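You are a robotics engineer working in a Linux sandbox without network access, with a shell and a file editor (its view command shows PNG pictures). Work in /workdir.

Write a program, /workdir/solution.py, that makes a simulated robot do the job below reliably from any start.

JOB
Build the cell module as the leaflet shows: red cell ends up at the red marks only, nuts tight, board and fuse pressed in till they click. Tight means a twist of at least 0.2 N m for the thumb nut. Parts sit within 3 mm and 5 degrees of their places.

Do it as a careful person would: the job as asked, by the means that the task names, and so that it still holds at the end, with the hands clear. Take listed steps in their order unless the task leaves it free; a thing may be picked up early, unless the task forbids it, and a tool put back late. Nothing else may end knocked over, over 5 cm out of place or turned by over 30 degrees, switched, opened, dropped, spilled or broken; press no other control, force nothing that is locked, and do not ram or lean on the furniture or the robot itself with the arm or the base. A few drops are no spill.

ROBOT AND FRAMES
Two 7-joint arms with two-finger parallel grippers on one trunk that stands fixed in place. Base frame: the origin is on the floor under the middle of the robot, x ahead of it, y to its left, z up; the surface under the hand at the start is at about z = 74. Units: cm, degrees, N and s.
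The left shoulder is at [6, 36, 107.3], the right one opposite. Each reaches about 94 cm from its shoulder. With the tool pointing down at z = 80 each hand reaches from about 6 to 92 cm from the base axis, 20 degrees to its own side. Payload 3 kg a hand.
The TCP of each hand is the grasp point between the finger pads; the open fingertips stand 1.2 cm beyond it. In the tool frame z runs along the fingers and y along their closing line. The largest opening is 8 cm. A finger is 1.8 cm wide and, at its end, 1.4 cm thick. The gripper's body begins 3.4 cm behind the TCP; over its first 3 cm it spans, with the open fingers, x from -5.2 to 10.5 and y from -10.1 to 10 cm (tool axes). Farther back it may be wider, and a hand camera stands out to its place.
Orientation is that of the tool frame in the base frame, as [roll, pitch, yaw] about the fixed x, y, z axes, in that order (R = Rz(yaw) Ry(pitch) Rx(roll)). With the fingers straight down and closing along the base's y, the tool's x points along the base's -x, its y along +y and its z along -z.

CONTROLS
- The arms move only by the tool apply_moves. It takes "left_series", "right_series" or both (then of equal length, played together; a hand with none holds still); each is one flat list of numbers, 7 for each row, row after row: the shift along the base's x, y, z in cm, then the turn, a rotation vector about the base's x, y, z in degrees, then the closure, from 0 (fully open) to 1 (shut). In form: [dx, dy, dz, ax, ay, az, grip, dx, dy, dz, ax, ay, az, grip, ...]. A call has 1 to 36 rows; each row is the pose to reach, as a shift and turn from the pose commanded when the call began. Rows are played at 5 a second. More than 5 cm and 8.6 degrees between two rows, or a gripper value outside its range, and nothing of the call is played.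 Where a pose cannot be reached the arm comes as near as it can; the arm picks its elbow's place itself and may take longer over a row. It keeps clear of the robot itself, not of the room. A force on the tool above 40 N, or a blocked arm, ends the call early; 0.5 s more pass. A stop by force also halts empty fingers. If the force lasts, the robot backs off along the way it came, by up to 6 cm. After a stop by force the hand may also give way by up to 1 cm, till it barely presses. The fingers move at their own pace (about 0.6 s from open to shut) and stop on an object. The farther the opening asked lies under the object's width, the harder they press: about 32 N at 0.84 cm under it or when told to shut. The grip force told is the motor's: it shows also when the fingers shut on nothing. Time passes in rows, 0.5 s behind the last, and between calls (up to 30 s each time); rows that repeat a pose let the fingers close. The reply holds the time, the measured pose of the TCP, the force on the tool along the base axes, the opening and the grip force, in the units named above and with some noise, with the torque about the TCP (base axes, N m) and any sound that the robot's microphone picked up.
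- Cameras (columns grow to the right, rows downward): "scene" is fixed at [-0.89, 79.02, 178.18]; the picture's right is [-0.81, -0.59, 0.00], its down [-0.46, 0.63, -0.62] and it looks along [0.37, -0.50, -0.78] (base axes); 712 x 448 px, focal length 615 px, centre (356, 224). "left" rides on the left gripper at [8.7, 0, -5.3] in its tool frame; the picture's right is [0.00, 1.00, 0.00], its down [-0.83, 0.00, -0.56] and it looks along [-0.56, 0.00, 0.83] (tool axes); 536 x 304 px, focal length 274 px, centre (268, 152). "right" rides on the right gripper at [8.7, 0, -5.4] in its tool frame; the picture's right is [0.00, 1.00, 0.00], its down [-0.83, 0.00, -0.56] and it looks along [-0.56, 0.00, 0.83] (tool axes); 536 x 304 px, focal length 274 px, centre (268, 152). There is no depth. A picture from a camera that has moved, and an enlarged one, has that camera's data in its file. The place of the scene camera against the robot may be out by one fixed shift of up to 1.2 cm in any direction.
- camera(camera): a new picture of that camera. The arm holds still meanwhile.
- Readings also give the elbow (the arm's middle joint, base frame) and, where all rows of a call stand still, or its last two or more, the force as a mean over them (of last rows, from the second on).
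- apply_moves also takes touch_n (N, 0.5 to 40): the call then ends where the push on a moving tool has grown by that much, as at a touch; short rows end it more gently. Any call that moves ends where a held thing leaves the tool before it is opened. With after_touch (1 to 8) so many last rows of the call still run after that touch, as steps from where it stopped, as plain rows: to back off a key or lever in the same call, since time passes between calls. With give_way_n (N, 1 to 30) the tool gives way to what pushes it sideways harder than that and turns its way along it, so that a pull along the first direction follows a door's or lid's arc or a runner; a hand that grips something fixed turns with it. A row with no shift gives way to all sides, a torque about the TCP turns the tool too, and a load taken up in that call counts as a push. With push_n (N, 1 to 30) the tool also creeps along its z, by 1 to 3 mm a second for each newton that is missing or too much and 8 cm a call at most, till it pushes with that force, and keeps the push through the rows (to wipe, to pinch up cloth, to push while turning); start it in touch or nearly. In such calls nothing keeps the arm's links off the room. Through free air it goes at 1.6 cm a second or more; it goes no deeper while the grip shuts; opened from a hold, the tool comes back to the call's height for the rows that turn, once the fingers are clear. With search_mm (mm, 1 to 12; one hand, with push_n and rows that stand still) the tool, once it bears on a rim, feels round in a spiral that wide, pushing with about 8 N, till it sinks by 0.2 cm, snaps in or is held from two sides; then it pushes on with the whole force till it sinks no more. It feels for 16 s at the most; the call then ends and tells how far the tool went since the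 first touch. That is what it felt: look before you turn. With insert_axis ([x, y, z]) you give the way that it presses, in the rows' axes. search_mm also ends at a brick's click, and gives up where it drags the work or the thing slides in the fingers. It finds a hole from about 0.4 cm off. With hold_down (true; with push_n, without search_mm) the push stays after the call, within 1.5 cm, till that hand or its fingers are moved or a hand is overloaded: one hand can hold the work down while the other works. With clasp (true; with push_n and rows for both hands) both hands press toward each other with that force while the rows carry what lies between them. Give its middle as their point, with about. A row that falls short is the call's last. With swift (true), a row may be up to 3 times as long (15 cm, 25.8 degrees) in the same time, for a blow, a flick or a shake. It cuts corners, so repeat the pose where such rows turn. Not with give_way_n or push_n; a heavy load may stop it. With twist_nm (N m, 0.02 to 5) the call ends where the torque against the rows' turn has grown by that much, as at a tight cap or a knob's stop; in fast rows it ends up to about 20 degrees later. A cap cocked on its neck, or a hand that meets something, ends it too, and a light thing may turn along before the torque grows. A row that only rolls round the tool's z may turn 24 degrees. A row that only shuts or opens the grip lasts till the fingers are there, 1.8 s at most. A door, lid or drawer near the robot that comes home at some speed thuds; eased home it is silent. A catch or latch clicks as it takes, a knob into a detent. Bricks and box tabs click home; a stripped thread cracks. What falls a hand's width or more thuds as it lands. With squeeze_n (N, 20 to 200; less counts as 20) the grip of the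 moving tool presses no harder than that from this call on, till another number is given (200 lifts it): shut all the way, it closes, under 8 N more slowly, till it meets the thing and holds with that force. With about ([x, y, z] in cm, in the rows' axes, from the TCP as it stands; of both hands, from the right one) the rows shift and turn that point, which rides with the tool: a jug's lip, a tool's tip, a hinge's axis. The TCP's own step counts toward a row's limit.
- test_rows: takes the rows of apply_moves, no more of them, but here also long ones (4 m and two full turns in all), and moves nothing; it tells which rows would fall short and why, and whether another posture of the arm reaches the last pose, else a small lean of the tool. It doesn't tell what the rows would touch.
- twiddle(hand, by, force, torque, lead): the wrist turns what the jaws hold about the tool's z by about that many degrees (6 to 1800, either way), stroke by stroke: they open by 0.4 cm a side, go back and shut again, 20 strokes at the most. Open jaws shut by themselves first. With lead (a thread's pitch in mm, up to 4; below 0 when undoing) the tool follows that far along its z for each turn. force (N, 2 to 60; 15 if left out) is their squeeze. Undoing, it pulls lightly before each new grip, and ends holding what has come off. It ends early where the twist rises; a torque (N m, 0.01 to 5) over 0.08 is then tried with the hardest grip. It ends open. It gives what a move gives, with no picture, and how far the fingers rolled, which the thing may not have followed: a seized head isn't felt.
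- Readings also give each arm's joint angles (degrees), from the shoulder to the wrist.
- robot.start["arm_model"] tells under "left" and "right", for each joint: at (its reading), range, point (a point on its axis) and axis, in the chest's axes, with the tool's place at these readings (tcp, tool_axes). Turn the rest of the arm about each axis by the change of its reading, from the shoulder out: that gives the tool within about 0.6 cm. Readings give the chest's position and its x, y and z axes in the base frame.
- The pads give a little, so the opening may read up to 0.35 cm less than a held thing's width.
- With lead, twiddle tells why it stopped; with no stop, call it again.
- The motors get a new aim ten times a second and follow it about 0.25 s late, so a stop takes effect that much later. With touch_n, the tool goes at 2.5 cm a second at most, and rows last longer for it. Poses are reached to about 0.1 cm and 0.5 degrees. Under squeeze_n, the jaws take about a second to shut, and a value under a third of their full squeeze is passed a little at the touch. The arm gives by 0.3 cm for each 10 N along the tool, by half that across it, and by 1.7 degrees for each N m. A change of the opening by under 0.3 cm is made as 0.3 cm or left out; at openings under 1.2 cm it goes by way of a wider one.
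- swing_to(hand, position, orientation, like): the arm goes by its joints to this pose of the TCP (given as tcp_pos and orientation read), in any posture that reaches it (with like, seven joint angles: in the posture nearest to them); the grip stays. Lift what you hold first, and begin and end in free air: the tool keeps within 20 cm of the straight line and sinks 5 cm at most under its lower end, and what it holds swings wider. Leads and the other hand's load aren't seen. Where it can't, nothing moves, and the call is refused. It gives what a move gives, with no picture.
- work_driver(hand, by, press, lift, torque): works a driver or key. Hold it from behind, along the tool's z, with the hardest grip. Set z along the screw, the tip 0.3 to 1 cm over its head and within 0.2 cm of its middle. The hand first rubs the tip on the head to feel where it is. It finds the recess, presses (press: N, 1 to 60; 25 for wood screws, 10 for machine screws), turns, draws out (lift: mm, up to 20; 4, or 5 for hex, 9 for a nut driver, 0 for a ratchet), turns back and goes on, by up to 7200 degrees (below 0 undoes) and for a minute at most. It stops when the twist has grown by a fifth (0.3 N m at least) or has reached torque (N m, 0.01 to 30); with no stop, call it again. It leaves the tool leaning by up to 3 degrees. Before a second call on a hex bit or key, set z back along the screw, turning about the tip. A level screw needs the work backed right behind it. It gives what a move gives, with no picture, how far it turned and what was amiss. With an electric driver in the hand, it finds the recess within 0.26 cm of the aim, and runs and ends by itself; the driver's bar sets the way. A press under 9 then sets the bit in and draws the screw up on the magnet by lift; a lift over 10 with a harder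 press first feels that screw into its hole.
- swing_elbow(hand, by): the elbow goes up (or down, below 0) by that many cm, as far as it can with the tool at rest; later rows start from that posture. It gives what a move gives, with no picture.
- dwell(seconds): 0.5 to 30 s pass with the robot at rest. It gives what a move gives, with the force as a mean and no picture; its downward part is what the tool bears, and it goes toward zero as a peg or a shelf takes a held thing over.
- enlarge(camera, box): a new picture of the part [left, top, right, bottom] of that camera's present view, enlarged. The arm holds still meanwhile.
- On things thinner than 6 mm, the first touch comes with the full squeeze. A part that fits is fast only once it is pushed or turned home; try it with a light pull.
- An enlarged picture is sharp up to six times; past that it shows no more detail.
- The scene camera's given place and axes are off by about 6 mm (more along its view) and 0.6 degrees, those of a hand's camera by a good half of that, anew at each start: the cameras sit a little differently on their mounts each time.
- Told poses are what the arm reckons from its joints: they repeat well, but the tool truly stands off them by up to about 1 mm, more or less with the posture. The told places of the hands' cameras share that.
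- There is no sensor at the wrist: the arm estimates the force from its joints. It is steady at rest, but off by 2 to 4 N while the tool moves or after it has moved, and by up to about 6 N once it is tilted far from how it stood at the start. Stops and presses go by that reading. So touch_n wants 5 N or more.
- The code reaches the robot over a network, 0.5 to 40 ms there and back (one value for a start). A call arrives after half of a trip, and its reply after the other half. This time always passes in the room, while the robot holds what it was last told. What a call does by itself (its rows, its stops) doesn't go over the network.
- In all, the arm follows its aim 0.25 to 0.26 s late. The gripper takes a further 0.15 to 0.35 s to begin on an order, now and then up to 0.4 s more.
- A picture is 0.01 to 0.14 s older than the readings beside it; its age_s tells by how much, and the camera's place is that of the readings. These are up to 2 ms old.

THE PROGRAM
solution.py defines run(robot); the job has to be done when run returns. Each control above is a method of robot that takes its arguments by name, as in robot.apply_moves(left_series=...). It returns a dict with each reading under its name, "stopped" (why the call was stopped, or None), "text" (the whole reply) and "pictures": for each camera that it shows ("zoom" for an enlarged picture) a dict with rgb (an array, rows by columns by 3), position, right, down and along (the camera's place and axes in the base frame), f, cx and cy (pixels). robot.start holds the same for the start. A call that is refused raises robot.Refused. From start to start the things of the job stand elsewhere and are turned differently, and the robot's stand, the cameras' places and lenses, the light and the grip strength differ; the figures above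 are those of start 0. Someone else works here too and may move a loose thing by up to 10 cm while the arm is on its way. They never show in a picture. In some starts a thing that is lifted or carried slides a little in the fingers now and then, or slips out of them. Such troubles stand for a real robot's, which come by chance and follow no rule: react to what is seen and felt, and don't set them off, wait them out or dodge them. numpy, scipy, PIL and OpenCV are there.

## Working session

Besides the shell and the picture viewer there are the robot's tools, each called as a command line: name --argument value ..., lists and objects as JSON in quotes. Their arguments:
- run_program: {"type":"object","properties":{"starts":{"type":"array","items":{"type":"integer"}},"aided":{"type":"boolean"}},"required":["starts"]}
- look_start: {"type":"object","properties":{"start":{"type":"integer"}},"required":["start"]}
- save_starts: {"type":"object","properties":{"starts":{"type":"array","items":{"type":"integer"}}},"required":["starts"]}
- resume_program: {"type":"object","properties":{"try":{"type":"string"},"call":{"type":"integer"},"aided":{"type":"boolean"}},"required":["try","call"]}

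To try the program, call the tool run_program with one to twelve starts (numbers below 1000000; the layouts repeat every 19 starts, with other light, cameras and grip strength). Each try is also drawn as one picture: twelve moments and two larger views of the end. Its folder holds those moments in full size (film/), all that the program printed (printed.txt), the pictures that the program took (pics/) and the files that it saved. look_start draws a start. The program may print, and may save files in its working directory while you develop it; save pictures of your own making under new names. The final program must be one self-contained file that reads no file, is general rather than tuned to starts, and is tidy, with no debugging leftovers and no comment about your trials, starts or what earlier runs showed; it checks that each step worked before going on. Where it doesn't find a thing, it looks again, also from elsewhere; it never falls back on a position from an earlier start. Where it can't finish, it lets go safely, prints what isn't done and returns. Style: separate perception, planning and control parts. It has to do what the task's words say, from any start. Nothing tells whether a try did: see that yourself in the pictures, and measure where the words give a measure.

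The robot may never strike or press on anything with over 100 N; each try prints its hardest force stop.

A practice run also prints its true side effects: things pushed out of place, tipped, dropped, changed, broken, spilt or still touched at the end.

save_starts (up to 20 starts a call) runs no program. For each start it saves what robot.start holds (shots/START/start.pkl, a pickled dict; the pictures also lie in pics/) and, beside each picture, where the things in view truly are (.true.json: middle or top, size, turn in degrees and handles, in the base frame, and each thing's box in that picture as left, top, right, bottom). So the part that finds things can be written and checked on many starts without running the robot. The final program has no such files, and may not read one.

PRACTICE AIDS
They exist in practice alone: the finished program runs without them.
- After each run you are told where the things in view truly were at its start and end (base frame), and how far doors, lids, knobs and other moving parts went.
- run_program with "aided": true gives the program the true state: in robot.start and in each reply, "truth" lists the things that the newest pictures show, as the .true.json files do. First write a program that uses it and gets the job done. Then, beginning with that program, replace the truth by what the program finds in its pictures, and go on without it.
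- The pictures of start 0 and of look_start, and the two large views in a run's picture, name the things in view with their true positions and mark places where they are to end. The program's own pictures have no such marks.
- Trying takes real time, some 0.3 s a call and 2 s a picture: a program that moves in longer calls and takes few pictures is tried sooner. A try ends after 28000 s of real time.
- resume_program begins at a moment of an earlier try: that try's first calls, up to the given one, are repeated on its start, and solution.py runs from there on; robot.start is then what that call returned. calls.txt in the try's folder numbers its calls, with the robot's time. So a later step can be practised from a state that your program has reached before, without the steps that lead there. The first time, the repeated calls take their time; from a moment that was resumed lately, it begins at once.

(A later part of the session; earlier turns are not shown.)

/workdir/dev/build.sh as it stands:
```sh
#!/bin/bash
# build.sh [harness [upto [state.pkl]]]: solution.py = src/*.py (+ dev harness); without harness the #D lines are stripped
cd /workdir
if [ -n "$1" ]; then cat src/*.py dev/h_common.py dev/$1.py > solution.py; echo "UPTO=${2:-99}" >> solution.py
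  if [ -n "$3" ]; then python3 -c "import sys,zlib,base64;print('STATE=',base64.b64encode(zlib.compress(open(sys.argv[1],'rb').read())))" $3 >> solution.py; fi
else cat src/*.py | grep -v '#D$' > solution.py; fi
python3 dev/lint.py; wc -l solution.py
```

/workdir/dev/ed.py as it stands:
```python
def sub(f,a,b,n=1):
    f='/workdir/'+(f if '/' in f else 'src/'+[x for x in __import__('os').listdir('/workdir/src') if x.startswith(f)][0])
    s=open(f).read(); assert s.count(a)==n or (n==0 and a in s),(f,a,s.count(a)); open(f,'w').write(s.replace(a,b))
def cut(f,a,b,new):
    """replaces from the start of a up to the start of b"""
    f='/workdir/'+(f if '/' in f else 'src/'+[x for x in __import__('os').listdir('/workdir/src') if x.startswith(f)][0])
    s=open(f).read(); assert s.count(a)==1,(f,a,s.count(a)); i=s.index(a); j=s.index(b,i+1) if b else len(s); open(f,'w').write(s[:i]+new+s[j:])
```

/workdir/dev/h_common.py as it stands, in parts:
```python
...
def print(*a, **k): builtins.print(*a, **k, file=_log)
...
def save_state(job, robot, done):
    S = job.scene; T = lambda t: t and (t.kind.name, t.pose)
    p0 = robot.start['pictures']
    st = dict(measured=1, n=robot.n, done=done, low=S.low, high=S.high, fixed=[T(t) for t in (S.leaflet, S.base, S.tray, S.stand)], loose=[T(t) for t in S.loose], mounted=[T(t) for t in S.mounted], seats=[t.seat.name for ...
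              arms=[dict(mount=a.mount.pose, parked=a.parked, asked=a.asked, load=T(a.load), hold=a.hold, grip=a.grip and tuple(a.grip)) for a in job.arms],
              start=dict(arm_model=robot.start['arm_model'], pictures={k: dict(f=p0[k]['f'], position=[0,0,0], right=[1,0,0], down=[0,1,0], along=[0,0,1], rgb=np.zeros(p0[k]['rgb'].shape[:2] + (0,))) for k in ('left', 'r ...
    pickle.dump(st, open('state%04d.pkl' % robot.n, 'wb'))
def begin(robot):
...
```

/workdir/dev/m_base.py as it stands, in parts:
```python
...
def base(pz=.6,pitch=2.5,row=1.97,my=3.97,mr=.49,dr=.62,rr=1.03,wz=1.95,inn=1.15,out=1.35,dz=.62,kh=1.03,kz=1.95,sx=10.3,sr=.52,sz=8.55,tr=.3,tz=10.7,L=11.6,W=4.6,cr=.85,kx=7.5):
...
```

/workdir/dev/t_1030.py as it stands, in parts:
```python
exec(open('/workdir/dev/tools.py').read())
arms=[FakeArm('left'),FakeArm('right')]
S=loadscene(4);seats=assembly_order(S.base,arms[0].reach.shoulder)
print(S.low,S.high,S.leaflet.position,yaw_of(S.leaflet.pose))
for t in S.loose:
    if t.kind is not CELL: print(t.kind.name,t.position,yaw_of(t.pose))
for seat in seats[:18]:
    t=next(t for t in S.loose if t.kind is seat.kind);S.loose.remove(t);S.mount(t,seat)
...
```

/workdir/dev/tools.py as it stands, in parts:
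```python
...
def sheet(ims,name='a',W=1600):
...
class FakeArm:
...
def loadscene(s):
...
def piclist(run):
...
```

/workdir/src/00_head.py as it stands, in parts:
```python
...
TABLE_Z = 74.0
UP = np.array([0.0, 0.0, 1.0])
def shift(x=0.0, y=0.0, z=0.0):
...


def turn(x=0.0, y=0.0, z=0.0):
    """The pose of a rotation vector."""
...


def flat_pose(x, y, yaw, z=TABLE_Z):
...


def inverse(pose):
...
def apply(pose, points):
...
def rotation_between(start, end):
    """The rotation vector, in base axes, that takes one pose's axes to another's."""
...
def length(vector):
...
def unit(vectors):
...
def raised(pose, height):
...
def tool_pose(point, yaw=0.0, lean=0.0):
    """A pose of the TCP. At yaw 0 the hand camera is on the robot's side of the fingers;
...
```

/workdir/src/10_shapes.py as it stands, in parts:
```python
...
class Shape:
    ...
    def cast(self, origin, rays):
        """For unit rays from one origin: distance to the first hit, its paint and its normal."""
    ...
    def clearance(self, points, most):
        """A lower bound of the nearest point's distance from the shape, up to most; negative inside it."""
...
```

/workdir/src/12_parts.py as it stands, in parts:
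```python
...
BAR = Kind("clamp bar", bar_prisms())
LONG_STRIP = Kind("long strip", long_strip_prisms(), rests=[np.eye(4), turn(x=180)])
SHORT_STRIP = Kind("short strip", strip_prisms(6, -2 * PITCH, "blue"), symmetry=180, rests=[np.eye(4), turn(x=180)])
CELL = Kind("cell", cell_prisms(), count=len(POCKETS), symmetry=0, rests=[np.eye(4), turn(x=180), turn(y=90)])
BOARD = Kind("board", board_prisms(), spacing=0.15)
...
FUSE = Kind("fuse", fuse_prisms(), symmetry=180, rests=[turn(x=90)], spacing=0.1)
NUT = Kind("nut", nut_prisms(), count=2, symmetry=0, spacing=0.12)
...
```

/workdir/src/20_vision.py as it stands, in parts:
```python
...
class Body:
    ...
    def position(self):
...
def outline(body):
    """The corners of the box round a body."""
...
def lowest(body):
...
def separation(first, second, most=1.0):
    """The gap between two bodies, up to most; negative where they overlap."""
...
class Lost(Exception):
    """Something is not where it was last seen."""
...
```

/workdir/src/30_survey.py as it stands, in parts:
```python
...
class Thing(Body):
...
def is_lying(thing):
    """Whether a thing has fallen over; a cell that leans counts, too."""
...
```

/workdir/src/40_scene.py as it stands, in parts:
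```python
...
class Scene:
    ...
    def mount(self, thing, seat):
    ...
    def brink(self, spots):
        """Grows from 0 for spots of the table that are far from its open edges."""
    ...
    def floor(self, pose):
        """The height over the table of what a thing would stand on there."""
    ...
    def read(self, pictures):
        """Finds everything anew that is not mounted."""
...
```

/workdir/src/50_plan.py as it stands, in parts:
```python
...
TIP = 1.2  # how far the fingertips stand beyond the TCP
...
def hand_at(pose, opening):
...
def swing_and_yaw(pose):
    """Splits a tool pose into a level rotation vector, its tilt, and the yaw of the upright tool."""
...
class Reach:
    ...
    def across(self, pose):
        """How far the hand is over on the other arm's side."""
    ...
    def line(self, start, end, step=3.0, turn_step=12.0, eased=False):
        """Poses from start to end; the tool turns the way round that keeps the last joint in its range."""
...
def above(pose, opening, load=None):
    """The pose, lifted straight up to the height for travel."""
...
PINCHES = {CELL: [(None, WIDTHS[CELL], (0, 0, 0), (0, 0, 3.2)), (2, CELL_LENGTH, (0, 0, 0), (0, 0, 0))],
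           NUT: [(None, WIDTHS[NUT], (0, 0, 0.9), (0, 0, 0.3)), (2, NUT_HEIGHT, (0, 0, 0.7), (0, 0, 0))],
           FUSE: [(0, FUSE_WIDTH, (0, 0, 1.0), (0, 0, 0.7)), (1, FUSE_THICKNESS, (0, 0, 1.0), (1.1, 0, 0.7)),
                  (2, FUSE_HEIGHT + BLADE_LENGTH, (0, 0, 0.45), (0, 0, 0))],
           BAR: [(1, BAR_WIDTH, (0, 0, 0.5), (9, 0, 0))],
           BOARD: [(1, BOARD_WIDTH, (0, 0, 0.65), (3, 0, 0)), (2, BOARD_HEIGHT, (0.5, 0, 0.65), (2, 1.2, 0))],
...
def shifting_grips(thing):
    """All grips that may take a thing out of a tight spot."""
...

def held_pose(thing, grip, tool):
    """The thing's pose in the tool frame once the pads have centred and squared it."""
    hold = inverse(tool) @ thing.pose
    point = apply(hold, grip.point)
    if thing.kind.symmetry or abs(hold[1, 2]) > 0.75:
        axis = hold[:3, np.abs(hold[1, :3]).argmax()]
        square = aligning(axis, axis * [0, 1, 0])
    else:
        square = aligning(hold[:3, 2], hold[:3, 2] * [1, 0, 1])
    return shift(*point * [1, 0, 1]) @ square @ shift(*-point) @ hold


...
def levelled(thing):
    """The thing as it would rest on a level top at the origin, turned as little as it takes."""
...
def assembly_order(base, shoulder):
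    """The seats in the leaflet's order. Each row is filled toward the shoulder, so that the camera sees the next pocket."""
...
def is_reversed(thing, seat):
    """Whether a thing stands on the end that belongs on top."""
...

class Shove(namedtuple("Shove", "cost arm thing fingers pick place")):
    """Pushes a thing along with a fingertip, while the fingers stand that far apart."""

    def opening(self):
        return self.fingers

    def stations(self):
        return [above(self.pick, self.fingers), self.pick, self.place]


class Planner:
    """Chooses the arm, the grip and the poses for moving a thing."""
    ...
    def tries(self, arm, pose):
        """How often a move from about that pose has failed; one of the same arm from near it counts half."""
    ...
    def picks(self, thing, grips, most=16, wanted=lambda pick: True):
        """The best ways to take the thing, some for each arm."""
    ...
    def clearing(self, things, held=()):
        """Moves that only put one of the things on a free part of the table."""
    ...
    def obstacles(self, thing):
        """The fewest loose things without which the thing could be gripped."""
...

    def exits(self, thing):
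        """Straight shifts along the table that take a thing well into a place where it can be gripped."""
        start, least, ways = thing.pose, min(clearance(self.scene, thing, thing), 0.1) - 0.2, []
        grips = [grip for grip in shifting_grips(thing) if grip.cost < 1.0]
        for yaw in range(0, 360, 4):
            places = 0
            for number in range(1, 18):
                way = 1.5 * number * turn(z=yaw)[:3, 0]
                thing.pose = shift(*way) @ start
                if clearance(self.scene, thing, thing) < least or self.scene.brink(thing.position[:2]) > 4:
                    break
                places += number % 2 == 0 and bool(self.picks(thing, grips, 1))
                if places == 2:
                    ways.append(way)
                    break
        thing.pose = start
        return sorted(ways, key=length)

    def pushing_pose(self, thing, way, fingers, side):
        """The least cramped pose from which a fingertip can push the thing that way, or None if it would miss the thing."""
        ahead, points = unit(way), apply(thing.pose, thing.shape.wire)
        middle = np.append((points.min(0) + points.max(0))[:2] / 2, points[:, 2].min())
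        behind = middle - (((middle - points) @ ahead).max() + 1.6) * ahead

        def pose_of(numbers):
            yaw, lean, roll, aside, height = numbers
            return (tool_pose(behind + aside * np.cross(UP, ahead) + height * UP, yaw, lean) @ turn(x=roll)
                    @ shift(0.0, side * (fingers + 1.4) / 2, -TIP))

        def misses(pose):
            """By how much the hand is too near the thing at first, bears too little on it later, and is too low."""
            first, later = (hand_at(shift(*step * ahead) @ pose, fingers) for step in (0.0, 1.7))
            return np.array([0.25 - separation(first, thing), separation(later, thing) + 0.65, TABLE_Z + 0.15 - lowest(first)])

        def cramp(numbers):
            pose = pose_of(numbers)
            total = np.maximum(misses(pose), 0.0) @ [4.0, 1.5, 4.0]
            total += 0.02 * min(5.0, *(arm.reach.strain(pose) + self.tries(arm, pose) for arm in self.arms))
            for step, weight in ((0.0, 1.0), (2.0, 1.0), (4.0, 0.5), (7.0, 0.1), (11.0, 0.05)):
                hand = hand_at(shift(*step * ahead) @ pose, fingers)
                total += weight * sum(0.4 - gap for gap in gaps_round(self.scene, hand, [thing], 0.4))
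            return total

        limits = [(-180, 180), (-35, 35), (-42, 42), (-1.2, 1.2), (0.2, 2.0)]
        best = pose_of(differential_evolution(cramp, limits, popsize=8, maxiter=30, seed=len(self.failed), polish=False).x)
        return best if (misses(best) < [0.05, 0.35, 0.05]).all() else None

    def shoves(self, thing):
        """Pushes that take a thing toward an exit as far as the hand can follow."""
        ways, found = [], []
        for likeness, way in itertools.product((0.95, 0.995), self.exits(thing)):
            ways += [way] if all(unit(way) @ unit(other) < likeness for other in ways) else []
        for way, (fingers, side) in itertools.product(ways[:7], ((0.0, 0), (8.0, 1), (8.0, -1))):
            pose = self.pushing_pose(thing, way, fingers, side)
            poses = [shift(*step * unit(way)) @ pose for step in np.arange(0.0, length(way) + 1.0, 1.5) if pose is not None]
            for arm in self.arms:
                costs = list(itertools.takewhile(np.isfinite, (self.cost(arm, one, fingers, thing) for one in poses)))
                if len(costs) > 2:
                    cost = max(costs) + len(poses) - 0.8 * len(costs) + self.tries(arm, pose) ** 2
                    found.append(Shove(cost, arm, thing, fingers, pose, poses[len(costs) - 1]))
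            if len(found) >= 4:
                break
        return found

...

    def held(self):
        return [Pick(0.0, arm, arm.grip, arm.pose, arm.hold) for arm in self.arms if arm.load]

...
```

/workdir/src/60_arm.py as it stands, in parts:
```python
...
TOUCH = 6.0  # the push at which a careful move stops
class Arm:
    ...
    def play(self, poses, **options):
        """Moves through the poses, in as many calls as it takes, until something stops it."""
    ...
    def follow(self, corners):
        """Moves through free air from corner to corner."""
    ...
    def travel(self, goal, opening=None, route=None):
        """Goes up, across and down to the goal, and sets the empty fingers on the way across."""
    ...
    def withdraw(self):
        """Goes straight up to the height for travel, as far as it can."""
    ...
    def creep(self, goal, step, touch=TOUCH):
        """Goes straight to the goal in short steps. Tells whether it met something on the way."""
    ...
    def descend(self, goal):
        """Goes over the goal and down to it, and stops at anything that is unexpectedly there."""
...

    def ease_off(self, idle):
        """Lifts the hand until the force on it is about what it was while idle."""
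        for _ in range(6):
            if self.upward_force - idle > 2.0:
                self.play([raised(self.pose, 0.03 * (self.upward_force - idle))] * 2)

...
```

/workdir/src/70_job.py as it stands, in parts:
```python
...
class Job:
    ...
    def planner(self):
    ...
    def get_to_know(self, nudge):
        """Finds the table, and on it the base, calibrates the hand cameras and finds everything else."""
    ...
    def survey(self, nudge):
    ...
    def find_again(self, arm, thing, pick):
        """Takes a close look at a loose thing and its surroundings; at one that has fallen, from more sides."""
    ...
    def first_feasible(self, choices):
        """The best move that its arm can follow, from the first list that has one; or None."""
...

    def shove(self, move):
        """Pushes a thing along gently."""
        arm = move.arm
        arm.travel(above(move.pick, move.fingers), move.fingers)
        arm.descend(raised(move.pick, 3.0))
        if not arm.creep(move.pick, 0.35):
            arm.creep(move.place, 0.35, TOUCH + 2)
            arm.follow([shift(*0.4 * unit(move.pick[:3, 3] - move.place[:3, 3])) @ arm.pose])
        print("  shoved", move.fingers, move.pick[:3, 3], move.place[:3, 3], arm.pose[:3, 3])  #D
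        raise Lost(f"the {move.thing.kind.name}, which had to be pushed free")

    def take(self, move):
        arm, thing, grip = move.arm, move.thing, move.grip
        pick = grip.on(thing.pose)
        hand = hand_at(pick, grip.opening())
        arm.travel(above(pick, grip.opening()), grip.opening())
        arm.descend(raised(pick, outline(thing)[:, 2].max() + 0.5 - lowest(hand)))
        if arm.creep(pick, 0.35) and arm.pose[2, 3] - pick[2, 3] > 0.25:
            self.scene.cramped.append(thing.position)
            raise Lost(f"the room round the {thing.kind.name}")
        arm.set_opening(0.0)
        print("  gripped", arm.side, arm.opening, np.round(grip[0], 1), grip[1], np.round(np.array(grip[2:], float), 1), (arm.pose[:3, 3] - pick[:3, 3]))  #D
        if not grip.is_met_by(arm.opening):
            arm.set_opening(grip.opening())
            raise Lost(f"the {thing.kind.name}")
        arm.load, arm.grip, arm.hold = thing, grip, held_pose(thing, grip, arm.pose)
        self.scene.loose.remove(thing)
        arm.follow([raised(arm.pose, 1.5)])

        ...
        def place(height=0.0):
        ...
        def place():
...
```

View /workdir/v/a.png

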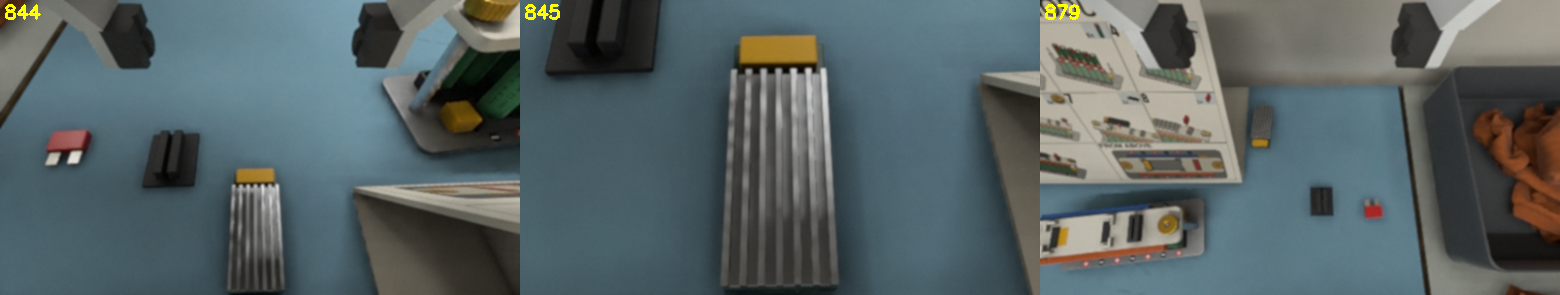

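```bash
cd /workdir && cp -r src src_bak_086 && cat > dev/t_moved.py <<'EOF'
# t_moved.py out layouts: random moves by the other worker; lists those after which no grip exists
exec(open('/workdir/dev/tools.py').read())
arms=[FakeArm('left'),FakeArm('right')]
def staged(s,k):
    S=loadscene(s);seats=assembly_order(S.base,arms[0].reach.shoulder)
    for seat in seats[:k]:
        c=[t for t in S.loose if t.kind is seat.kind]
        t=min(c,key=lambda t:length(t.position-S.base.position)+30*is_lying(t)+100*is_reversed(t,seat));S.loose.remove(t);S.mount(t,seat)
    return S,seats
if __name__=='__main__':
  out=[];rng=np.random.default_rng(int(sys.argv[2]))
  for s in map(int,sys.argv[2:]):
    t0=time.time();res={}
    for k in (2,6,10,12,13,14,15,16,17,18,19):
        S,seats=staged(s,k)
        for n in range(10):
            c=[i for i,t in enumerate(S.loose) if t.kind is seats[k].kind];c=[i for i in c if S.floor(S.loose[i].pose)==0] or c
            i=rng.choice(c);t=S.loose[i];old=t.pose
            for _ in range(50):
                a=rng.uniform(0,2*np.pi);r=rng.uniform(4,10)
                t.pose=old;t.pose=shift(*(old[:2,3]+r*np.array([np.cos(a),np.sin(a)])),TABLE_Z)@turn(z=rng.uniform(-10,10))@levelled(t)
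                o=outline(t)[:,:2]
                if (o>S.low+1).all() and (o<S.high-1).all() and clearance(S,t,t)>.6: break
            else: t.pose=old;continue
            ok=bool(Planner(S,arms,[]).picks(t,shifting_grips(t),1))
            res.setdefault(t.kind.name,[]).append(ok)
            if not ok: out.append((s,k,i,t.pose))
            t.pose=old
    print(s,'%.0fs'%(time.time()-t0),{k:'%d/%d'%(len(v)-sum(v),len(v)) for k,v in res.items() if not all(v)},flush=True)
  pickle.dump(out,open(sys.argv[1],'wb'))
EOF
export OMP_NUM_THREADS=1 OPENBLAS_NUM_THREADS=1; python3 dev/t_moved.py dev/mv0.pkl 0 2 4 6 8 10 12 14 16 18 > /tmp/a.txt & python3 dev/t_moved.py dev/mv1.pkl 1 3 5 7 9 11 13 15 17 > /tmp/b.txt; wait; cat /tmp/a.txt /tmp/b.txt
```

```text
Still running in the background as job /tmp/bash_jobs.1000/92cdd8b9bfcc (pid 19284).
```

```bash
cd /workdir && cat dev/ed.py dev/h_common.py dev/fault.sh dev/sum.sh dev/log.sh; cat /tmp/a.txt /tmp/b.txt
```

```text
def sub(f,a,b,n=1):
    f='/workdir/'+(f if '/' in f else 'src/'+[x for x in __import__('os').listdir('/workdir/src') if x.startswith(f)][0])
    s=open(f).read(); assert s.count(a)==n or (n==0 and a in s),(f,a,s.count(a)); open(f,'w').write(s.replace(a,b))
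def cut(f,a,b,new):
    """replaces from the start of a up to the start of b"""
    f='/workdir/'+(f if '/' in f else 'src/'+[x for x in __import__('os').listdir('/workdir/src') if x.startswith(f)][0])
    s=open(f).read(); assert s.count(a)==1,(f,a,s.count(a)); i=s.index(a); j=s.index(b,i+1) if b else len(s); open(f,'w').write(s[:i]+new+s[j:])


# ---- dev harness
import pickle, time, traceback, base64, zlib
np.set_printoptions(precision=2, suppress=True, linewidth=200)
import builtins
_log = open('log.txt', 'a', buffering=1) if __name__ != 'solution_check' else None
def print(*a, **k): builtins.print(*a, **k, file=_log)
_jl = open('joints.txt', 'a', buffering=1) if __name__ != 'solution_check' else None
_fit, _count = fit, [0]
_nm = lambda b: getattr(getattr(b, 'kind', None), 'name', None)
_K = {k.name: k for k in list(globals().values()) if isinstance(k, Kind)}
def _pic(p):
    return dict(rgb=p.rgb, f=p.focal, cx=p.centre[0], cy=p.centre[1], position=p.told[:3, 3], right=p.told[:3, 0], down=p.told[:3, 1], along=p.told[:3, 2], mount=p.mount.pose, tool=p.riders[0].pose, open=-2 * p.riders[0].shape.low[1] - 5.4, riders=[(_nm(b), b.pose) for b in p.riders[1:]])
def fit(pictures, spreads, others=(), reach=0.6, rounds=6, **k):
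    before = {t: t.pose for t in spreads}
    share = _fit(pictures, spreads, others, reach, rounds, **k)
    if 0 < len(pictures) <= 3 and rounds > 6 and not k:
        _count[0] += 1
        bodies = [t for t in spreads if isinstance(t, Body)]
        print('  [%d]' % _count[0], end='')
        pickle.dump(dict(pics=[_pic(p) for p in pictures],
                         free=[(_nm(b).replace('module', 'base'), before[b], b.pose, spreads[b]) for b in bodies], others=[(_nm(b), b.pose) for b in others if b not in bodies and _nm(b)], reach=reach), open('fit%03d.pkl' % _count[0], 'wb'))
    return share
class Counted:
    def __init__(self, robot, state=None):
        self._r, self.n, self.Refused = robot, 0, robot.Refused
        self.start = dict(robot.start)
        if state:
            self.start.update(state['start']); self.n = state['n']
    def __getattr__(self, name):
        def f(**k):
            self.n += 1
            r = getattr(self._r, name)(**k)
            self.last = r
            for sd in ('left', 'right'):
                if sd + '_elbow' in r and (k.get('hand') == sd or sd + '_series' in k) and name != 'test_rows': _jl.write('%d %s %s %s %s %s %s\n' % (self.n, name, sd, r[sd + '_joint angles'], r[sd + '_elbow'], r[sd + '_tcp_pos'], r[sd + '_orientation']))
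            if name == 'test_rows' and 'fall short' in r['text']: print('   call', self.n, 'test:', r['text'][:260])
            if r.get('stopped') or r.get('heard'): print('   call', self.n, name, 'STOP', (r.get('stopped') or '').replace('the force on the tool changed by as much as was asked; the commanded pose now lies on the row\'s line, as far along as the tool got', 'touch'), '| sound', r.get('heard'))
            return r
        return f
def save_state(job, robot, done):
    S = job.scene; T = lambda t: t and (t.kind.name, t.pose)
    p0 = robot.start['pictures']
    st = dict(measured=1, n=robot.n, done=done, low=S.low, high=S.high, fixed=[T(t) for t in (S.leaflet, S.base, S.tray, S.stand)], loose=[T(t) for t in S.loose], mounted=[T(t) for t in S.mounted], seats=[t.seat.name for t in S.mounted], fast=[t.fast for t in S.mounted], order=[t.name for t in job.seats],
              arms=[dict(mount=a.mount.pose, parked=a.parked, asked=a.asked, load=T(a.load), hold=a.hold, grip=a.grip and tuple(a.grip)) for a in job.arms],
              start=dict(arm_model=robot.start['arm_model'], pictures={k: dict(f=p0[k]['f'], position=[0,0,0], right=[1,0,0], down=[0,1,0], along=[0,0,1], rgb=np.zeros(p0[k]['rgb'].shape[:2] + (0,))) for k in ('left', 'right')}))
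    pickle.dump(st, open('state%04d.pkl' % robot.n, 'wb'))
def begin(robot):
    st = pickle.loads(zlib.decompress(base64.b64decode(STATE))) if 'STATE' in globals() else None
    robot = Counted(robot, st); job = Job(robot); S = job.scene
    if not st:
        return robot, job, 0
    T = lambda t: t and Thing(_K[t[0]], t[1])
    S.set_table(st['low'], st['high']); S.leaflet, S.base, S.tray, S.stand = map(T, st['fixed']); S.loose = list(map(T, st['loose']))
    N = {t.name: t for t in assembly_order(S.base, job.arms[0].reach.shoulder)}; job.seats = [N[n] for n in st['order']]
    for t, n in zip(st['mounted'], st['seats']):
        x = T(t); S.mount(x, N[n]); x.fast = st.get('fast', [False] * 30)[st['seats'].index(n)]
        if st.get('measured'): x.pose = t[1]; S.mounted[x] = inverse(S.base.pose) @ t[1]
    for a, d in zip(job.arms, st['arms']):
        a.read(robot.start)
        a.mount.pose, a.parked, a.asked, a.load, a.hold, a.grip = d['mount'], d['parked'], d['asked'], T(d['load']), d['hold'], d['grip'] and Grip(*d['grip'])
    return robot, job, st['done']
#!/bin/bash
# fault.sh RUNDIR N more "('nut','lean',90,10)"
cd /workdir; cat dev/h4.py dev/h2.py > dev/h5.py; dev/res.sh $1 $2 $3 h5 | grep -v "UNDEFINED FAULT"; echo "FAULT=$4" >> solution.py
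#!/bin/bash
# sum.sh RUN: the setbacks of each start
cd /workdir; for d in runs/$1_*; do f=$d/log.txt; [ -f $f ] || f=$d/printed.txt; awk -v d=$d '/^== [0-9]/{cur=$0} /Looking again|While clearing/{c=cur; sub(/ real.*/,"",c); sub(/call/,"|",c); print d, c, "|", $0}' $f | sed 's/runs\/[0-9]*_start//; s/Looking again for//; s/  */ /g' | cut -c1-150; done | awk -F'|' '{k=$1 $3; if(k==p){n++} else {if(p!="")print q, (n>1?"x"n:""); n=1; p=k; q=$0}} END{print q, (n>1?"x"n:"")}'
#!/bin/bash
# log.sh RUNDIR [from-pattern [lines]]: the log without the long lists
f=$(ls runs/$1/log.txt runs/$1/printed.txt 2>/dev/null | head -1)
grep -v "^   loose\|^   shares" $f | sed 's/ hand would fall short//; s/(1 is at the shoulder)//; s/; another posture of the arm reaches the last pose/ AP/; s/ | sound None//; s/apply_moves //' | if [ -n "$2" ]; then grep -m1 -A${3:-30} -- "$2"; else cat; fi | cut -c1-${W:-170}
0 365s {'cell': '9/25'}
2 164s {}
1 121s {'cell': '1/40'}
3 363s {}
5 97s {}
```

```bash
cd /workdir && python3 - <<'EOF'
exec(open('dev/ed.py').read())
sub('50','''def held_pose(thing, grip, tool):''','''def pressing_poses(thing):
    """(cost, pose) for the ways to stand the shut fingertips on a level part of the thing's top, the plainest first."""
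    _, _, middle, reach = PINCHES[thing.kind][0]
    spots = {}
    for part in (0.0, -0.8, 0.8):
        over = apply(thing.pose, middle + part * np.array(reach)) + 5 * UP
        (depth,), _, (normal,) = thing.shape.cast(apply(inverse(thing.pose), over), -thing.pose[2:3, :3])
        if thing.pose[2, :3] @ normal > 0.95:
            spots[part] = over - depth * UP
    options = []
    for part, yaw, lean, roll in itertools.product(spots, range(-180, 180, 20), (0, 20, -15, 35, -28), (0, 15, -15, 30, -30)):
        tip = shift(0.9 * np.sign(lean), -1.4 * np.sign(roll), -TIP)
        pose = tool_pose(spots[part], yaw, lean) @ turn(x=roll) @ tip
        options.append((abs(part) / 2 + abs(lean) / 30 + abs(roll) / 15, pose))
    return sorted(options, key=lambda option: option[0])


def held_pose(thing, grip, tool):''')
EOF
cat > dev/t_tmp.py <<'EOF'
exec(open('/workdir/dev/tools.py').read())
for K in (BOARD,FUSE,NUT,BAR,LONG_STRIP):
    t=Thing(K,flat_pose(60,0,20)@K.rests[0])
    o=pressing_poses(t);r=np.array([lowest(hand_at(p,0.0))-TABLE_Z for c,p in o]);s=np.array([separation(hand_at(p,0.0),t) for c,p in o])
    print(K.name,len(o),r.min(),r.max(),np.percentile(s,[0,10,50,90,100]))
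t=Thing(BOARD,flat_pose(60,0,20))
for lean,roll in((20,0),(-20,0),(0,20),(0,-20)):
    for sx,sy in((1,1),(-1,1),(1,-1),(-1,-1)):
        p=tool_pose([60,0,80],0,lean)@turn(x=roll)@shift(sx*.9*np.sign(lean),sy*1.4*np.sign(roll),-TIP);print(lean,roll,sx,sy,round(lowest(hand_at(p,0.))-80,2),end=' | ')
    print()
EOF
python3 dev/t_tmp.py
```

```text
board 1350 0.33838442597675567 1.2999999999999972 [-0. -0. -0.  0.  0.]
fuse 1350 -0.10161557402324206 0.8599999999999994 [-0. -0. -0. -0.  0.]
nut 1350 0.44638442597675976 1.4080000000000013 [-0. -0. -0.  0.  0.]
clamp bar 1350 -0.06161557402323581 0.9000000000000057 [-1.213 -0.483 -0.129  0.     0.   ]
long strip 1350 0.3783844259767619 1.3799999999999955 [-0.436 -0.     0.04   0.04   0.04 ]
20 0 1 1 0.0 | 20 0 -1 1 -0.62 | 20 0 1 -1 0.0 | 20 0 -1 -1 -0.62 | 
-20 0 1 1 0.0 | -20 0 -1 1 -0.62 | -20 0 1 -1 0.0 | -20 0 -1 -1 -0.62 | 
0 20 1 1 -0.96 | 0 20 -1 1 -0.96 | 0 20 1 -1 0.0 | 0 20 -1 -1 0.0 | 
0 -20 1 1 -0.96 | 0 -20 -1 1 -0.96 | 0 -20 1 -1 0.0 | 0 -20 -1 -1 0.0 | 
```

```bash
cd /workdir && python3 - <<'EOF'
exec(open('dev/ed.py').read())
sub('50','''class Shove(namedtuple("Shove", "cost arm thing fingers pick place")):
    """Pushes a thing along with a fingertip, while the fingers stand that far apart."""
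''','''class Shove(namedtuple("Shove", "cost arm thing fingers pick place dragging")):
    """Pushes a thing along with a fingertip, or drags it under them, while the fingers stand that far apart."""
''')
cut('50','    def exits(self, thing):','    def pushing_pose(','''    def exits(self, thing):
        """Straight shifts along the table that take a thing well into a place where it can be gripped.
        The short and roomy ones come first, and among those the ones that differ most."""
        start, least, ranked = thing.pose, min(clearance(self.scene, thing, thing), 0.1) - 0.2, []
        grips = [grip for grip in shifting_grips(thing) if grip.cost < 1.0]
        for yaw in range(0, 360, 4):
            places, cramp = 0, 0.0
            for number in range(1, 18):
                way = 1.5 * number * turn(z=yaw)[:3, 0]
                thing.pose = shift(*way) @ start
                gap = clearance(self.scene, thing, thing)
                if gap < least or self.scene.brink(thing.position[:2]) > 4:
                    break
                places, cramp = places + (number % 2 == 0 and bool(self.picks(thing, grips, 1))), cramp + 1.0 - gap
                if places == 2:
                    ranked.append((length(way) + cramp, way))
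                    break
        thing.pose, ways = start, []
        for likeness, (_, way) in itertools.product((0.95, 0.995), sorted(ranked, key=lambda entry: entry[0])):
            ways += [way] if all(unit(way) @ unit(other) < likeness for other in ways) else []
        return ways[:7]

''')
cut('50','    def shoves(self, thing):','    def held(self):','''    def slides(self, thing, way, pose, fingers, dragging=False):
        """For each arm that can, the Shove from that pose along the way, as far as the hand can follow."""
        poses = [shift(*step * unit(way)) @ pose for step in np.arange(0.0, length(way) + 1.0, 1.5)]
        for arm in self.arms:
            costs = list(itertools.takewhile(np.isfinite, (self.cost(arm, one, fingers, thing) for one in poses)))
            if len(costs) > 2:
                cost = max(costs) + len(poses) - 0.8 * len(costs) + self.tries(arm, pose) ** 2 + arm.reach.across(pose) / 10
                yield Shove(cost, arm, thing, fingers, pose, poses[len(costs) - 1], dragging)

    def drags(self, thing, ways):
        """Moves that drag a thing with a flat top along one of the ways, unless that has failed twice here."""
        found = []
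        if thing.kind is CELL or sum(isinstance(move, Shove) and separation(hand_at(move.pick, 0.0), thing) < 0.5
                                     for move in self.failed) > 1:
            return found
        for cost, pose in pressing_poses(thing):
            if len(found) < 60 and separation(hand_at(pose, 0.0), thing) > -0.05:
                found += [move._replace(cost=move.cost + cost + rank / 10) for rank, way in enumerate(ways)
                          for move in self.slides(thing, way, pose, 0.0, dragging=True)]
        return found

    def pushes(self, thing, ways):
        """Moves that push a thing along one of the ways."""
        found = []
        for way, (fingers, side) in itertools.product(ways, ((0.0, 0), (8.0, 1), (8.0, -1))):
            pose = self.pushing_pose(thing, way, fingers, side) if len(found) < 4 else None
            found += self.slides(thing, way, pose, fingers) if pose is not None else []
        return found

    def freeing(self, things):
        """Lists of moves that make room round things which no hand can get at."""
        for thing in things:
            yield from self.clearing(self.obstacles(thing))
            ways = self.exits(thing)
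            yield self.drags(thing, ways)
            yield self.pushes(thing, ways)

''')
sub('60','''    def ease_off(self, idle):''','''    def drag(self, way):
        """Slides the hand along the table while it presses down lightly; then eases off."""
        idle = self.upward_force - TOUCH
        self.play(self.reach.line(self.pose, shift(*way) @ self.pose, 0.5, eased=True), push_n=TOUCH + 1, insert_axis=[0.0, 0.0, -1.0])
        self.ease_off(idle)

    def ease_off(self, idle):''')
cut('70','    def shove(self, move):','    def take(self, move):','''    def shove(self, move):
        """Pushes or drags a thing along gently."""
        arm, way = move.arm, move.place[:3, 3] - move.pick[:3, 3]
        arm.travel(above(move.pick, move.fingers), move.fingers)
        arm.descend(raised(move.pick, 0.6 if move.dragging else 3.0))
        if move.dragging:
            if arm.creep(raised(move.pick, -0.5), 0.12) and abs(arm.pose[2, 3] - move.pick[2, 3]) < 0.5:
                arm.drag(way)
        elif not arm.creep(move.pick, 0.35):
            arm.creep(move.place, 0.35, TOUCH + 2)
            arm.follow([shift(*-0.4 * unit(way)) @ arm.pose])
        print("  shoved", move.dragging, move.fingers, move.pick[:3, 3], move.place[:3, 3], arm.pose[:3, 3], swing_and_yaw(move.pick))  #D
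        raise Lost(f"the {move.thing.kind.name}, which had to be slid free")

''')
EOF
python3 dev/t_1030.py; cat /tmp/a.txt /tmp/b.txt
```

```text
[ 40. -50.] [92.904 53.   ] [73.404  1.005 74.025] -0.2995561893261301
clamp bar [ 62.032 -27.49   74.073] -90.09185439804627
long strip [ 44.119 -15.59   73.989] -92.69282575695287
short strip [ 54.07  -27.728  73.981] 109.31070731911169
board [ 75.805 -27.422  73.984] -1.5000366172984787
fuse [ 69.192 -42.762  74.382] -87.17732452485144
nut [48.889 -0.347 73.991] -6.855421629188308
nut [ 50.14  -11.408  74.016] -5.272646579238466
picks 0 4.061136960983276
exits [(-120, 12), (-88, 12), (-68, 12), (-168, 15), (-112, 12), (-104, 12), (-96, 12)] 23.160256385803223
0 0 23 []
1 0 23 []
2 0 23 []
3 0 23 []
4 0 23 []
5 0 23 []
6 0 25 []
7 0 25 []
8 0 27 []
9 0 27 []
10 0 27 []
11 0 27 []
12 0 27 []
13 0 27 []
14 0 27 []
15 0 27 []
16 0 27 []
17 0 27 []
18 0 31 []
19 34 44 [('Shove', np.float64(5.8), 'right', array([ 84.707, -23.015,  77.258])), ('Shove', np.float64(6.2), 'right', array([ 84.707, -23.015,  77.258])), ('Shove', np.float64(6.3), 'right', array([ 82.247, -22.645,  77.258]))]
20 0 211 []
0 365s {'cell': '9/25'}
2 164s {}
4 119s {}
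6 208s {'board': '1/10'}
1 121s {'cell': '1/40'}
3 363s {}
5 97s {}
7 203s {'cell': '3/40', 'short strip': '1/10', 'board': '1/10'}
```

```bash
cd /workdir && cat > dev/h7.py <<'EOF'
def run(robot):
    robot,job,done=begin(robot);job.get_to_know(0.0);S=job.scene;save_state(job,robot,0)
    rng=np.random.default_rng(1)
    for kind in (BOARD,FUSE,NUT,SHORT_STRIP,BAR,BOARD,FUSE,NUT,LONG_STRIP):
      try:
        t=next(t for t in S.loose if t.kind is kind);P=job.planner();start=t.pose;ways=[]
        for yaw in range(0,360,15):
            way=9*turn(z=yaw)[:3,0];g=[]
            for k in np.arange(.15,1.1,.15):
                t.pose=shift(*k*way)@start;g.append(clearance(S,t,t,most=3.)-S.brink(t.position[:2])/3)
            ways.append((sum(g),way))
        t.pose=start;way=max(ways,key=lambda w:w[0])[1]
        opts=pressing_poses(t);moves=[]
        for i in rng.permutation(len(opts))[:60]:
            if separation(hand_at(opts[i][1],0.),t)>-.05: moves+=[m for m in P.slides(t,way,opts[i][1],0.,True) if m.cost<4]
        m=job.first_feasible([[m] for m in moves])
        if not m: builtins.print(kind.name,'no move');continue
        job.find_again(m.arm,t,m.pick);d=t.position-start[:3,3];m=m._replace(pick=shift(*d)@m.pick,place=shift(*d)@m.place);start=t.pose
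        try: job.shove(m)
        except Lost as l: pass
        f=m.arm.reply[m.arm.side+'_wrist_force'];e=m.arm.pose[:3,3]-m.place[:3,3]
        m.arm.withdraw();way=m.place[:3,3]-m.pick[:3,3];t.pose=shift(*way)@start
        try: job.find_again(m.arm,t,m.place)
        except Lost as l: builtins.print('lost',l);job.survey(0.);t=min((x for x in S.loose if x.kind is kind),key=lambda x:length(x.position-start[:3,3]))
        builtins.print(kind.name,'tilt',(inverse(tool_pose([0,0,0],swing_and_yaw(m.pick)[1]))[:3,:3]@swing_and_yaw(m.pick)[0]).round(),'way',way,'went',t.position-start[:3,3],'turn',rotation_between(start,t.pose).round(),'hand',e,f)
      except Lost as l: builtins.print('LOST',l)
EOF
dev/build.sh h7
```

```text
2725 solution.py
```

run_program --starts '[9]' --aided true

```text
start 9: the program ran to its end; ended at 478 s after 319 calls; force stops 1, the hardest at 40 N; side effects: none; picture: runs/088_start9/film.png
truly, at the start (base frame, cm): battery base middle [60.4, -12.4, 79.4], turned -82.0 degrees; battery cell middle [53.6, 27.3, 77.5], turned 33.0 degrees; battery cell middle [49.0, 10.9, 77.9], turned 142.0 degrees; battery cell middle [63.9, 12.3, 77.9], turned -171.0 degrees; battery cell middle [53.6, 15.3, 77.9], turned -124.0 degrees; battery cell middle [46.1, 31.9, 77.5], turned 157.0 degrees; battery cell middle [59.3, 7.8, 77.9], turned -30.0 degrees; battery cell middle [54.3, 7.3, 77.9], turned 17.0 degrees; battery cell middle [59.6, 31.1, 77.5], turned 133.0 degrees; battery cell middle [49.4, 6.9, 77.9], turned 111.0 degrees; battery cell middle [64.3, 8.3, 77.9], turned 158.0 degrees; battery cell middle [54.0, 11.3, 77.9], turned -155.0 degrees; battery cell middle [48.6, 14.8, 77.9], turned -108.0 degrees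; battery cell middle [58.2, 19.8, 77.9], turned -61.0 degrees; long contact strip middle [42.2, -22.9, 74.7], turned 98.0 degrees; short contact strip middle [46.5, -41.0, 74.7], turned 131.0 degrees
truly, at the end (base frame, cm): battery base middle [60.4, -12.4, 79.4], turned -82.0 degrees; battery cell middle [53.6, 27.3, 77.5], turned 33.0 degrees; battery cell middle [49.0, 10.9, 77.9], turned 142.0 degrees; battery cell middle [63.9, 12.3, 77.9], turned -171.0 degrees; battery cell middle [53.6, 15.3, 77.9], turned -124.0 degrees; battery cell middle [46.1, 31.9, 77.5], turned 157.0 degrees; battery cell middle [59.3, 7.8, 77.9], turned -30.0 degrees; battery cell middle [54.3, 7.3, 77.9], turned 17.0 degrees; battery cell middle [59.6, 31.1, 77.5], turned 133.0 degrees; battery cell middle [49.4, 6.9, 77.9], turned 111.0 degrees; battery cell middle [64.3, 8.3, 77.9], turned 158.0 degrees; battery cell middle [54.0, 11.3, 77.9], turned -155.0 degrees; battery cell middle [48.6, 14.8, 77.9], turned -108.0 degrees; battery cell middle [58.2, 19.8, 77.9], turned -61.0 degrees; long contact strip middle [48.3, -29.0, 74.7], turned 98.0 degrees; short contact strip middle [45.6, -44.9, 74.7], turned 129.0 degrees
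board tilt [-13.  35.   0.] way [ 6.36 -6.36  0.  ] went [ 5.74 -6.23  0.04] turn [ 0.  0. 11.] hand [-0.    0.02  0.62] [-1.3, 1.9, 1.5]
lost a thing that was moved
fuse tilt [-15. -15.   0.] way [0. 9. 0.] went [0.31 4.28 0.06] turn [-2.  1. -1.] hand [ 0.01  0.01 -0.1 ] [-1.1, 1.0, 1.1]
nut tilt [29. 21. -0.] way [ 6.36 -6.36  0.  ] went [ 6.16 -6.03  0.02] turn [ 0.  0. -0.] hand [-0.02 -0.03  0.65] [-0.7, -0.7, -1.3]
short strip tilt [ -0. -28.   0.] way [-1.16 -4.35  0.  ] went [-0.93 -3.91 -0.04] turn [-0.  0. -2.] hand [-0.06 -0.06  0.91] [-1.9, 3.5, 1.1]
clamp bar tilt [-15.  -0.   0.] way [ 0. -9.  0.] went [ 0.07 -9.   -0.02] turn [-0. -0. -0.] hand [-0.01 -0.04  0.96] [-2.4, 0.7, 2.0]
board tilt [ 0. 20. -0.] way [6. 0. 0.] went [ 5.77 -0.02  0.03] turn [0. 0. 2.] hand [-0.01 -0.01  1.13] [-1.3, 2.1, 2.1]
lost the fuse
fuse tilt [-15. -15.   0.] way [-6.36 -6.36  0.  ] went [-2.58 -2.52  0.16] turn [-3.  2. -1.] hand [3.89 3.95 0.9 ] [-1.5, 1.3, -1.0]
nut tilt [26. 36. -0.] way [-4.5  -7.79  0.  ] went [-4.43 -7.54  0.01] turn [-0.  0. -3.] hand [-0.01  0.02  0.41] [-0.3, -0.6, -1.4]
long strip tilt [-15.  -0.   0.] way [ 6.36 -6.36  0.  ] went [ 6.11 -6.09 -0.03] turn [0. 0. 0.] hand [0.01 0.04 0.48] [-1.0, 2.1, -0.2]
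```

```bash
cd /workdir && W=220 dev/log.sh 088_start9 | grep -v "mounts\|calibrated\|unwind" | head -70; cat /tmp/a.txt /tmp/b.txt; cat dev/show.py
```

```text
  strange 0.0  [1]  look board 1 share 0.75 [-0.05  0.07  0.01] [ 64.68 -31.17  73.98] 0 [-0.12 -0.13  0.66]
   call 72 STOP stopped in row 9 (right hand): touch
  shoved True 0.0 [ 65.7  -33.17  77.04] [ 72.06 -39.53  77.04] [ 72.06 -39.51  77.66] (array([37.56,  3.26, -0.  ]), -64.7539518571153)
  strange 1.5  [2]  look board 1 share 0.74 [-0.63  0.13  0.04] [ 70.42 -37.4   74.01] 0 [-0.1  -0.06  0.68]
  strange 0.0  [3]  look fuse 3 share 0.74 [-0.14  0.02  0.11] [ 78.21 -49.22  74.52] 92 [0.06]
   call 99 STOP stopped in row 10 (right hand): touch
  shoved True 0.0 [ 77.83 -48.55  76.69] [ 77.83 -39.55  76.69] [ 77.84 -39.54  76.59] (array([21.04, -1.47,  0.  ]), 41.98594560872743)
  strange 10.6   shares [0.94 0.78 0.9  0.81 0.87 0.97 0.99 0.94 0.76 0.74 0.66 0.72 0.95 0.75 0.67 0.62 0.83 0.84 0.73 0.71]
  strange 0.0  [4]  look nut 1 share 0.84 [-0.08  0.07  0.01] [46.46  1.22 74.01] 0 [0.94]
   call 146 STOP stopped in row 10 (left hand): touch
  shoved True 0.0 [46.71  1.84 77.36] [53.07 -4.53 77.36] [53.05 -4.56 78.01] (array([ 30.57, -18.11,   0.  ]), -174.58995331556807)
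  strange 0.0  [5]  look nut 1 share 0.80 [-0.2   0.34  0.02] [52.62 -4.8  74.03] 0 [0.94]
  strange 0.0  [6]  look short strip 1 share 0.69 [-0.07 -0.05 -0.1 ] [ 46.55 -40.96  74.04] 0 [0.59]
   call 169 STOP stopped in row 7 (right hand): touch
  shoved True 0.0 [ 50.26 -44.96  76.89] [ 49.1  -49.3   76.89] [ 49.04 -49.36  77.8 ] (array([27.57, -4.86,  0.  ]), 80.0)
  strange 0.0  [7]  look short strip 1 share 0.70 [ 0.24  0.44 -0.04] [ 45.62 -44.86  74.  ] 0 [0.6]
  strange 0.0  [8]  look clamp bar 1 share 0.90 [-0.04  0.01 -0.08] [ 57.81 -38.94  74.  ] 0 [0.72 0.72 0.83]
   call 188 STOP stopped in row 9 (right hand): touch
  shoved True 0.0 [ 58.48 -38.14  76.42] [ 58.48 -47.14  76.42] [ 58.47 -47.18  77.38] (array([11.49, -9.64,  0.  ]), -40.0)
  strange 0.0  [9]  look clamp bar 1 share 0.88 [ 0.07  0.   -0.02] [ 57.87 -47.94  73.98] 0 [0.77 0.77 0.83]
  strange 0.0  [10]  look board 1 share 0.62 [-0.11  0.1   0.02] [ 70.43 -37.38  74.1 ] 0 [-0.08 -0.03  0.68]
   call 207 STOP stopped in row 10 (right hand): touch
  shoved True 0.0 [ 70.91 -39.29  76.83] [ 76.91 -39.29  76.83] [ 76.9  -39.3   77.96] (array([19.7 ,  3.47, -0.  ]), -80.0)
  strange 0.0  [11]  look board 1 share 0.64 [-0.23 -0.02  0.03] [ 76.2  -37.41  74.13] 0 [-0.04  0.    0.76]
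  strange 0.0  [12]  look fuse 3 share 0.77 [ 0.    0.06 -0.1 ] [ 78.52 -44.87  74.48] 90 [0.2]
   call 232 STOP stopped in row 9 (right hand): touch
   call 233 STOP stopped in row 10 (right hand): the force on the tool passed its limit at 40 N (the readings are from after the stop); the commanded pose is now the measured one
  shoved True 0.0 [ 79.4  -46.7   76.61] [ 73.03 -53.07  76.61] [ 76.92 -49.12  77.51] (array([-11.8 , -17.48,   0.  ]), -78.01405439127257)
  strange 0.0  [13]  look fuse 3 share 0.00 [ 2.57  3.74 -0.06] [ 74.73 -47.5   74.42] 90 [-0.06]
  strange 0.0  [14]  look nut 1 share 0.84 [-0.02  0.13  0.02] [52.59 -4.78 73.99] 0 [0.94]
   call 285 STOP stopped in row 10 (left hand): touch
  shoved True 0.0 [52.33 -4.17 77.34] [ 47.83 -11.96  77.34] [ 47.82 -11.94  77.75] (array([ 31.79, -31.58,   0.  ]), -170.34177545824198)
  strange 0.0  [15]  look nut 1 share 0.84 [0.07 0.26 0.01] [ 48.16 -12.31  74.  ] 0 [0.94]
  strange 0.0  [16]  look long strip 1 share 0.74 [-0.08  0.01 -0.12] [ 42.22 -22.89  74.01] 0 [0.75 0.75 0.76]
   call 308 STOP stopped in row 6 (right hand): touch
  shoved True 0.0 [ 42.33 -27.64  76.84] [ 48.7  -34.    76.84] [ 48.71 -33.96  77.32] (array([11.49,  9.64, -0.  ]), 40.0)
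  strange 0.0  [17]  look long strip 1 share 0.76 [-0.25  0.28 -0.03] [ 48.33 -28.97  73.98] 0 [0.74 0.74 0.76]
0 365s {'cell': '9/25'}
2 164s {}
4 119s {}
6 208s {'board': '1/10'}
8 160s {'cell': '2/40', 'board': '1/10', 'fuse': '3/10'}
10 118s {}
1 121s {'cell': '1/40'}
3 363s {}
5 97s {}
7 203s {'cell': '3/40', 'short strip': '1/10', 'board': '1/10'}
9 186s {}
11 131s {}
13 154s {}
exec(open('/workdir/dev/tools.py').read())
K={k.name:k for k in list(globals().values()) if isinstance(k,Kind)}
def loadfit(run,n):
    d=pickle.load(open(glob.glob(f'/workdir/runs/{run}*/fit{int(n):03d}.pkl')[0],'rb'));pics=[]
    for c in d['pics']:
        m=Mount();m.pose=c['mount'];pics.append(Picture(c,m,[Body(finger_shape(round(c['open'],1)),c['tool'])]+[Thing(K[a],b) for a,b in c.get('riders',[])]))
    for p in pics: p.riders=[r for r in p.riders]
    return pics,[Thing(K[n],a) for n,b,a,_ in d['free']],[Thing(K[n],p) for n,p in d['others']],d
if __name__=='__main__':
    os.system("rm -f /workdir/v/a.png")
    ims=[]
    for n in sys.argv[3:]:
        pics,free,oth,d=loadfit(sys.argv[1],n)
        for p in pics: ims.append(draw(p,free,oth,sc=float(sys.argv[2]),crop=False))
    sheet(ims)
```

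```bash
cd /workdir && cat > dev/t_tmp.py <<'EOF'
exec(open('/workdir/dev/tools.py').read())
L=piclist('088_start9')
ims=[]
for c,f in [x for x in L if 82<x[0]<106 or 212<x[0]<250]:
    im=cv2.imread(f)[::-1,::-1];s=400/im.shape[1];im=cv2.resize(im,None,fx=s,fy=s);cv2.putText(im,str(c),(4,18),0,.6,(0,255,255),2);ims.append(im)
sheet(ims)
EOF
python3 dev/t_tmp.py
```

```text
(no output)
```

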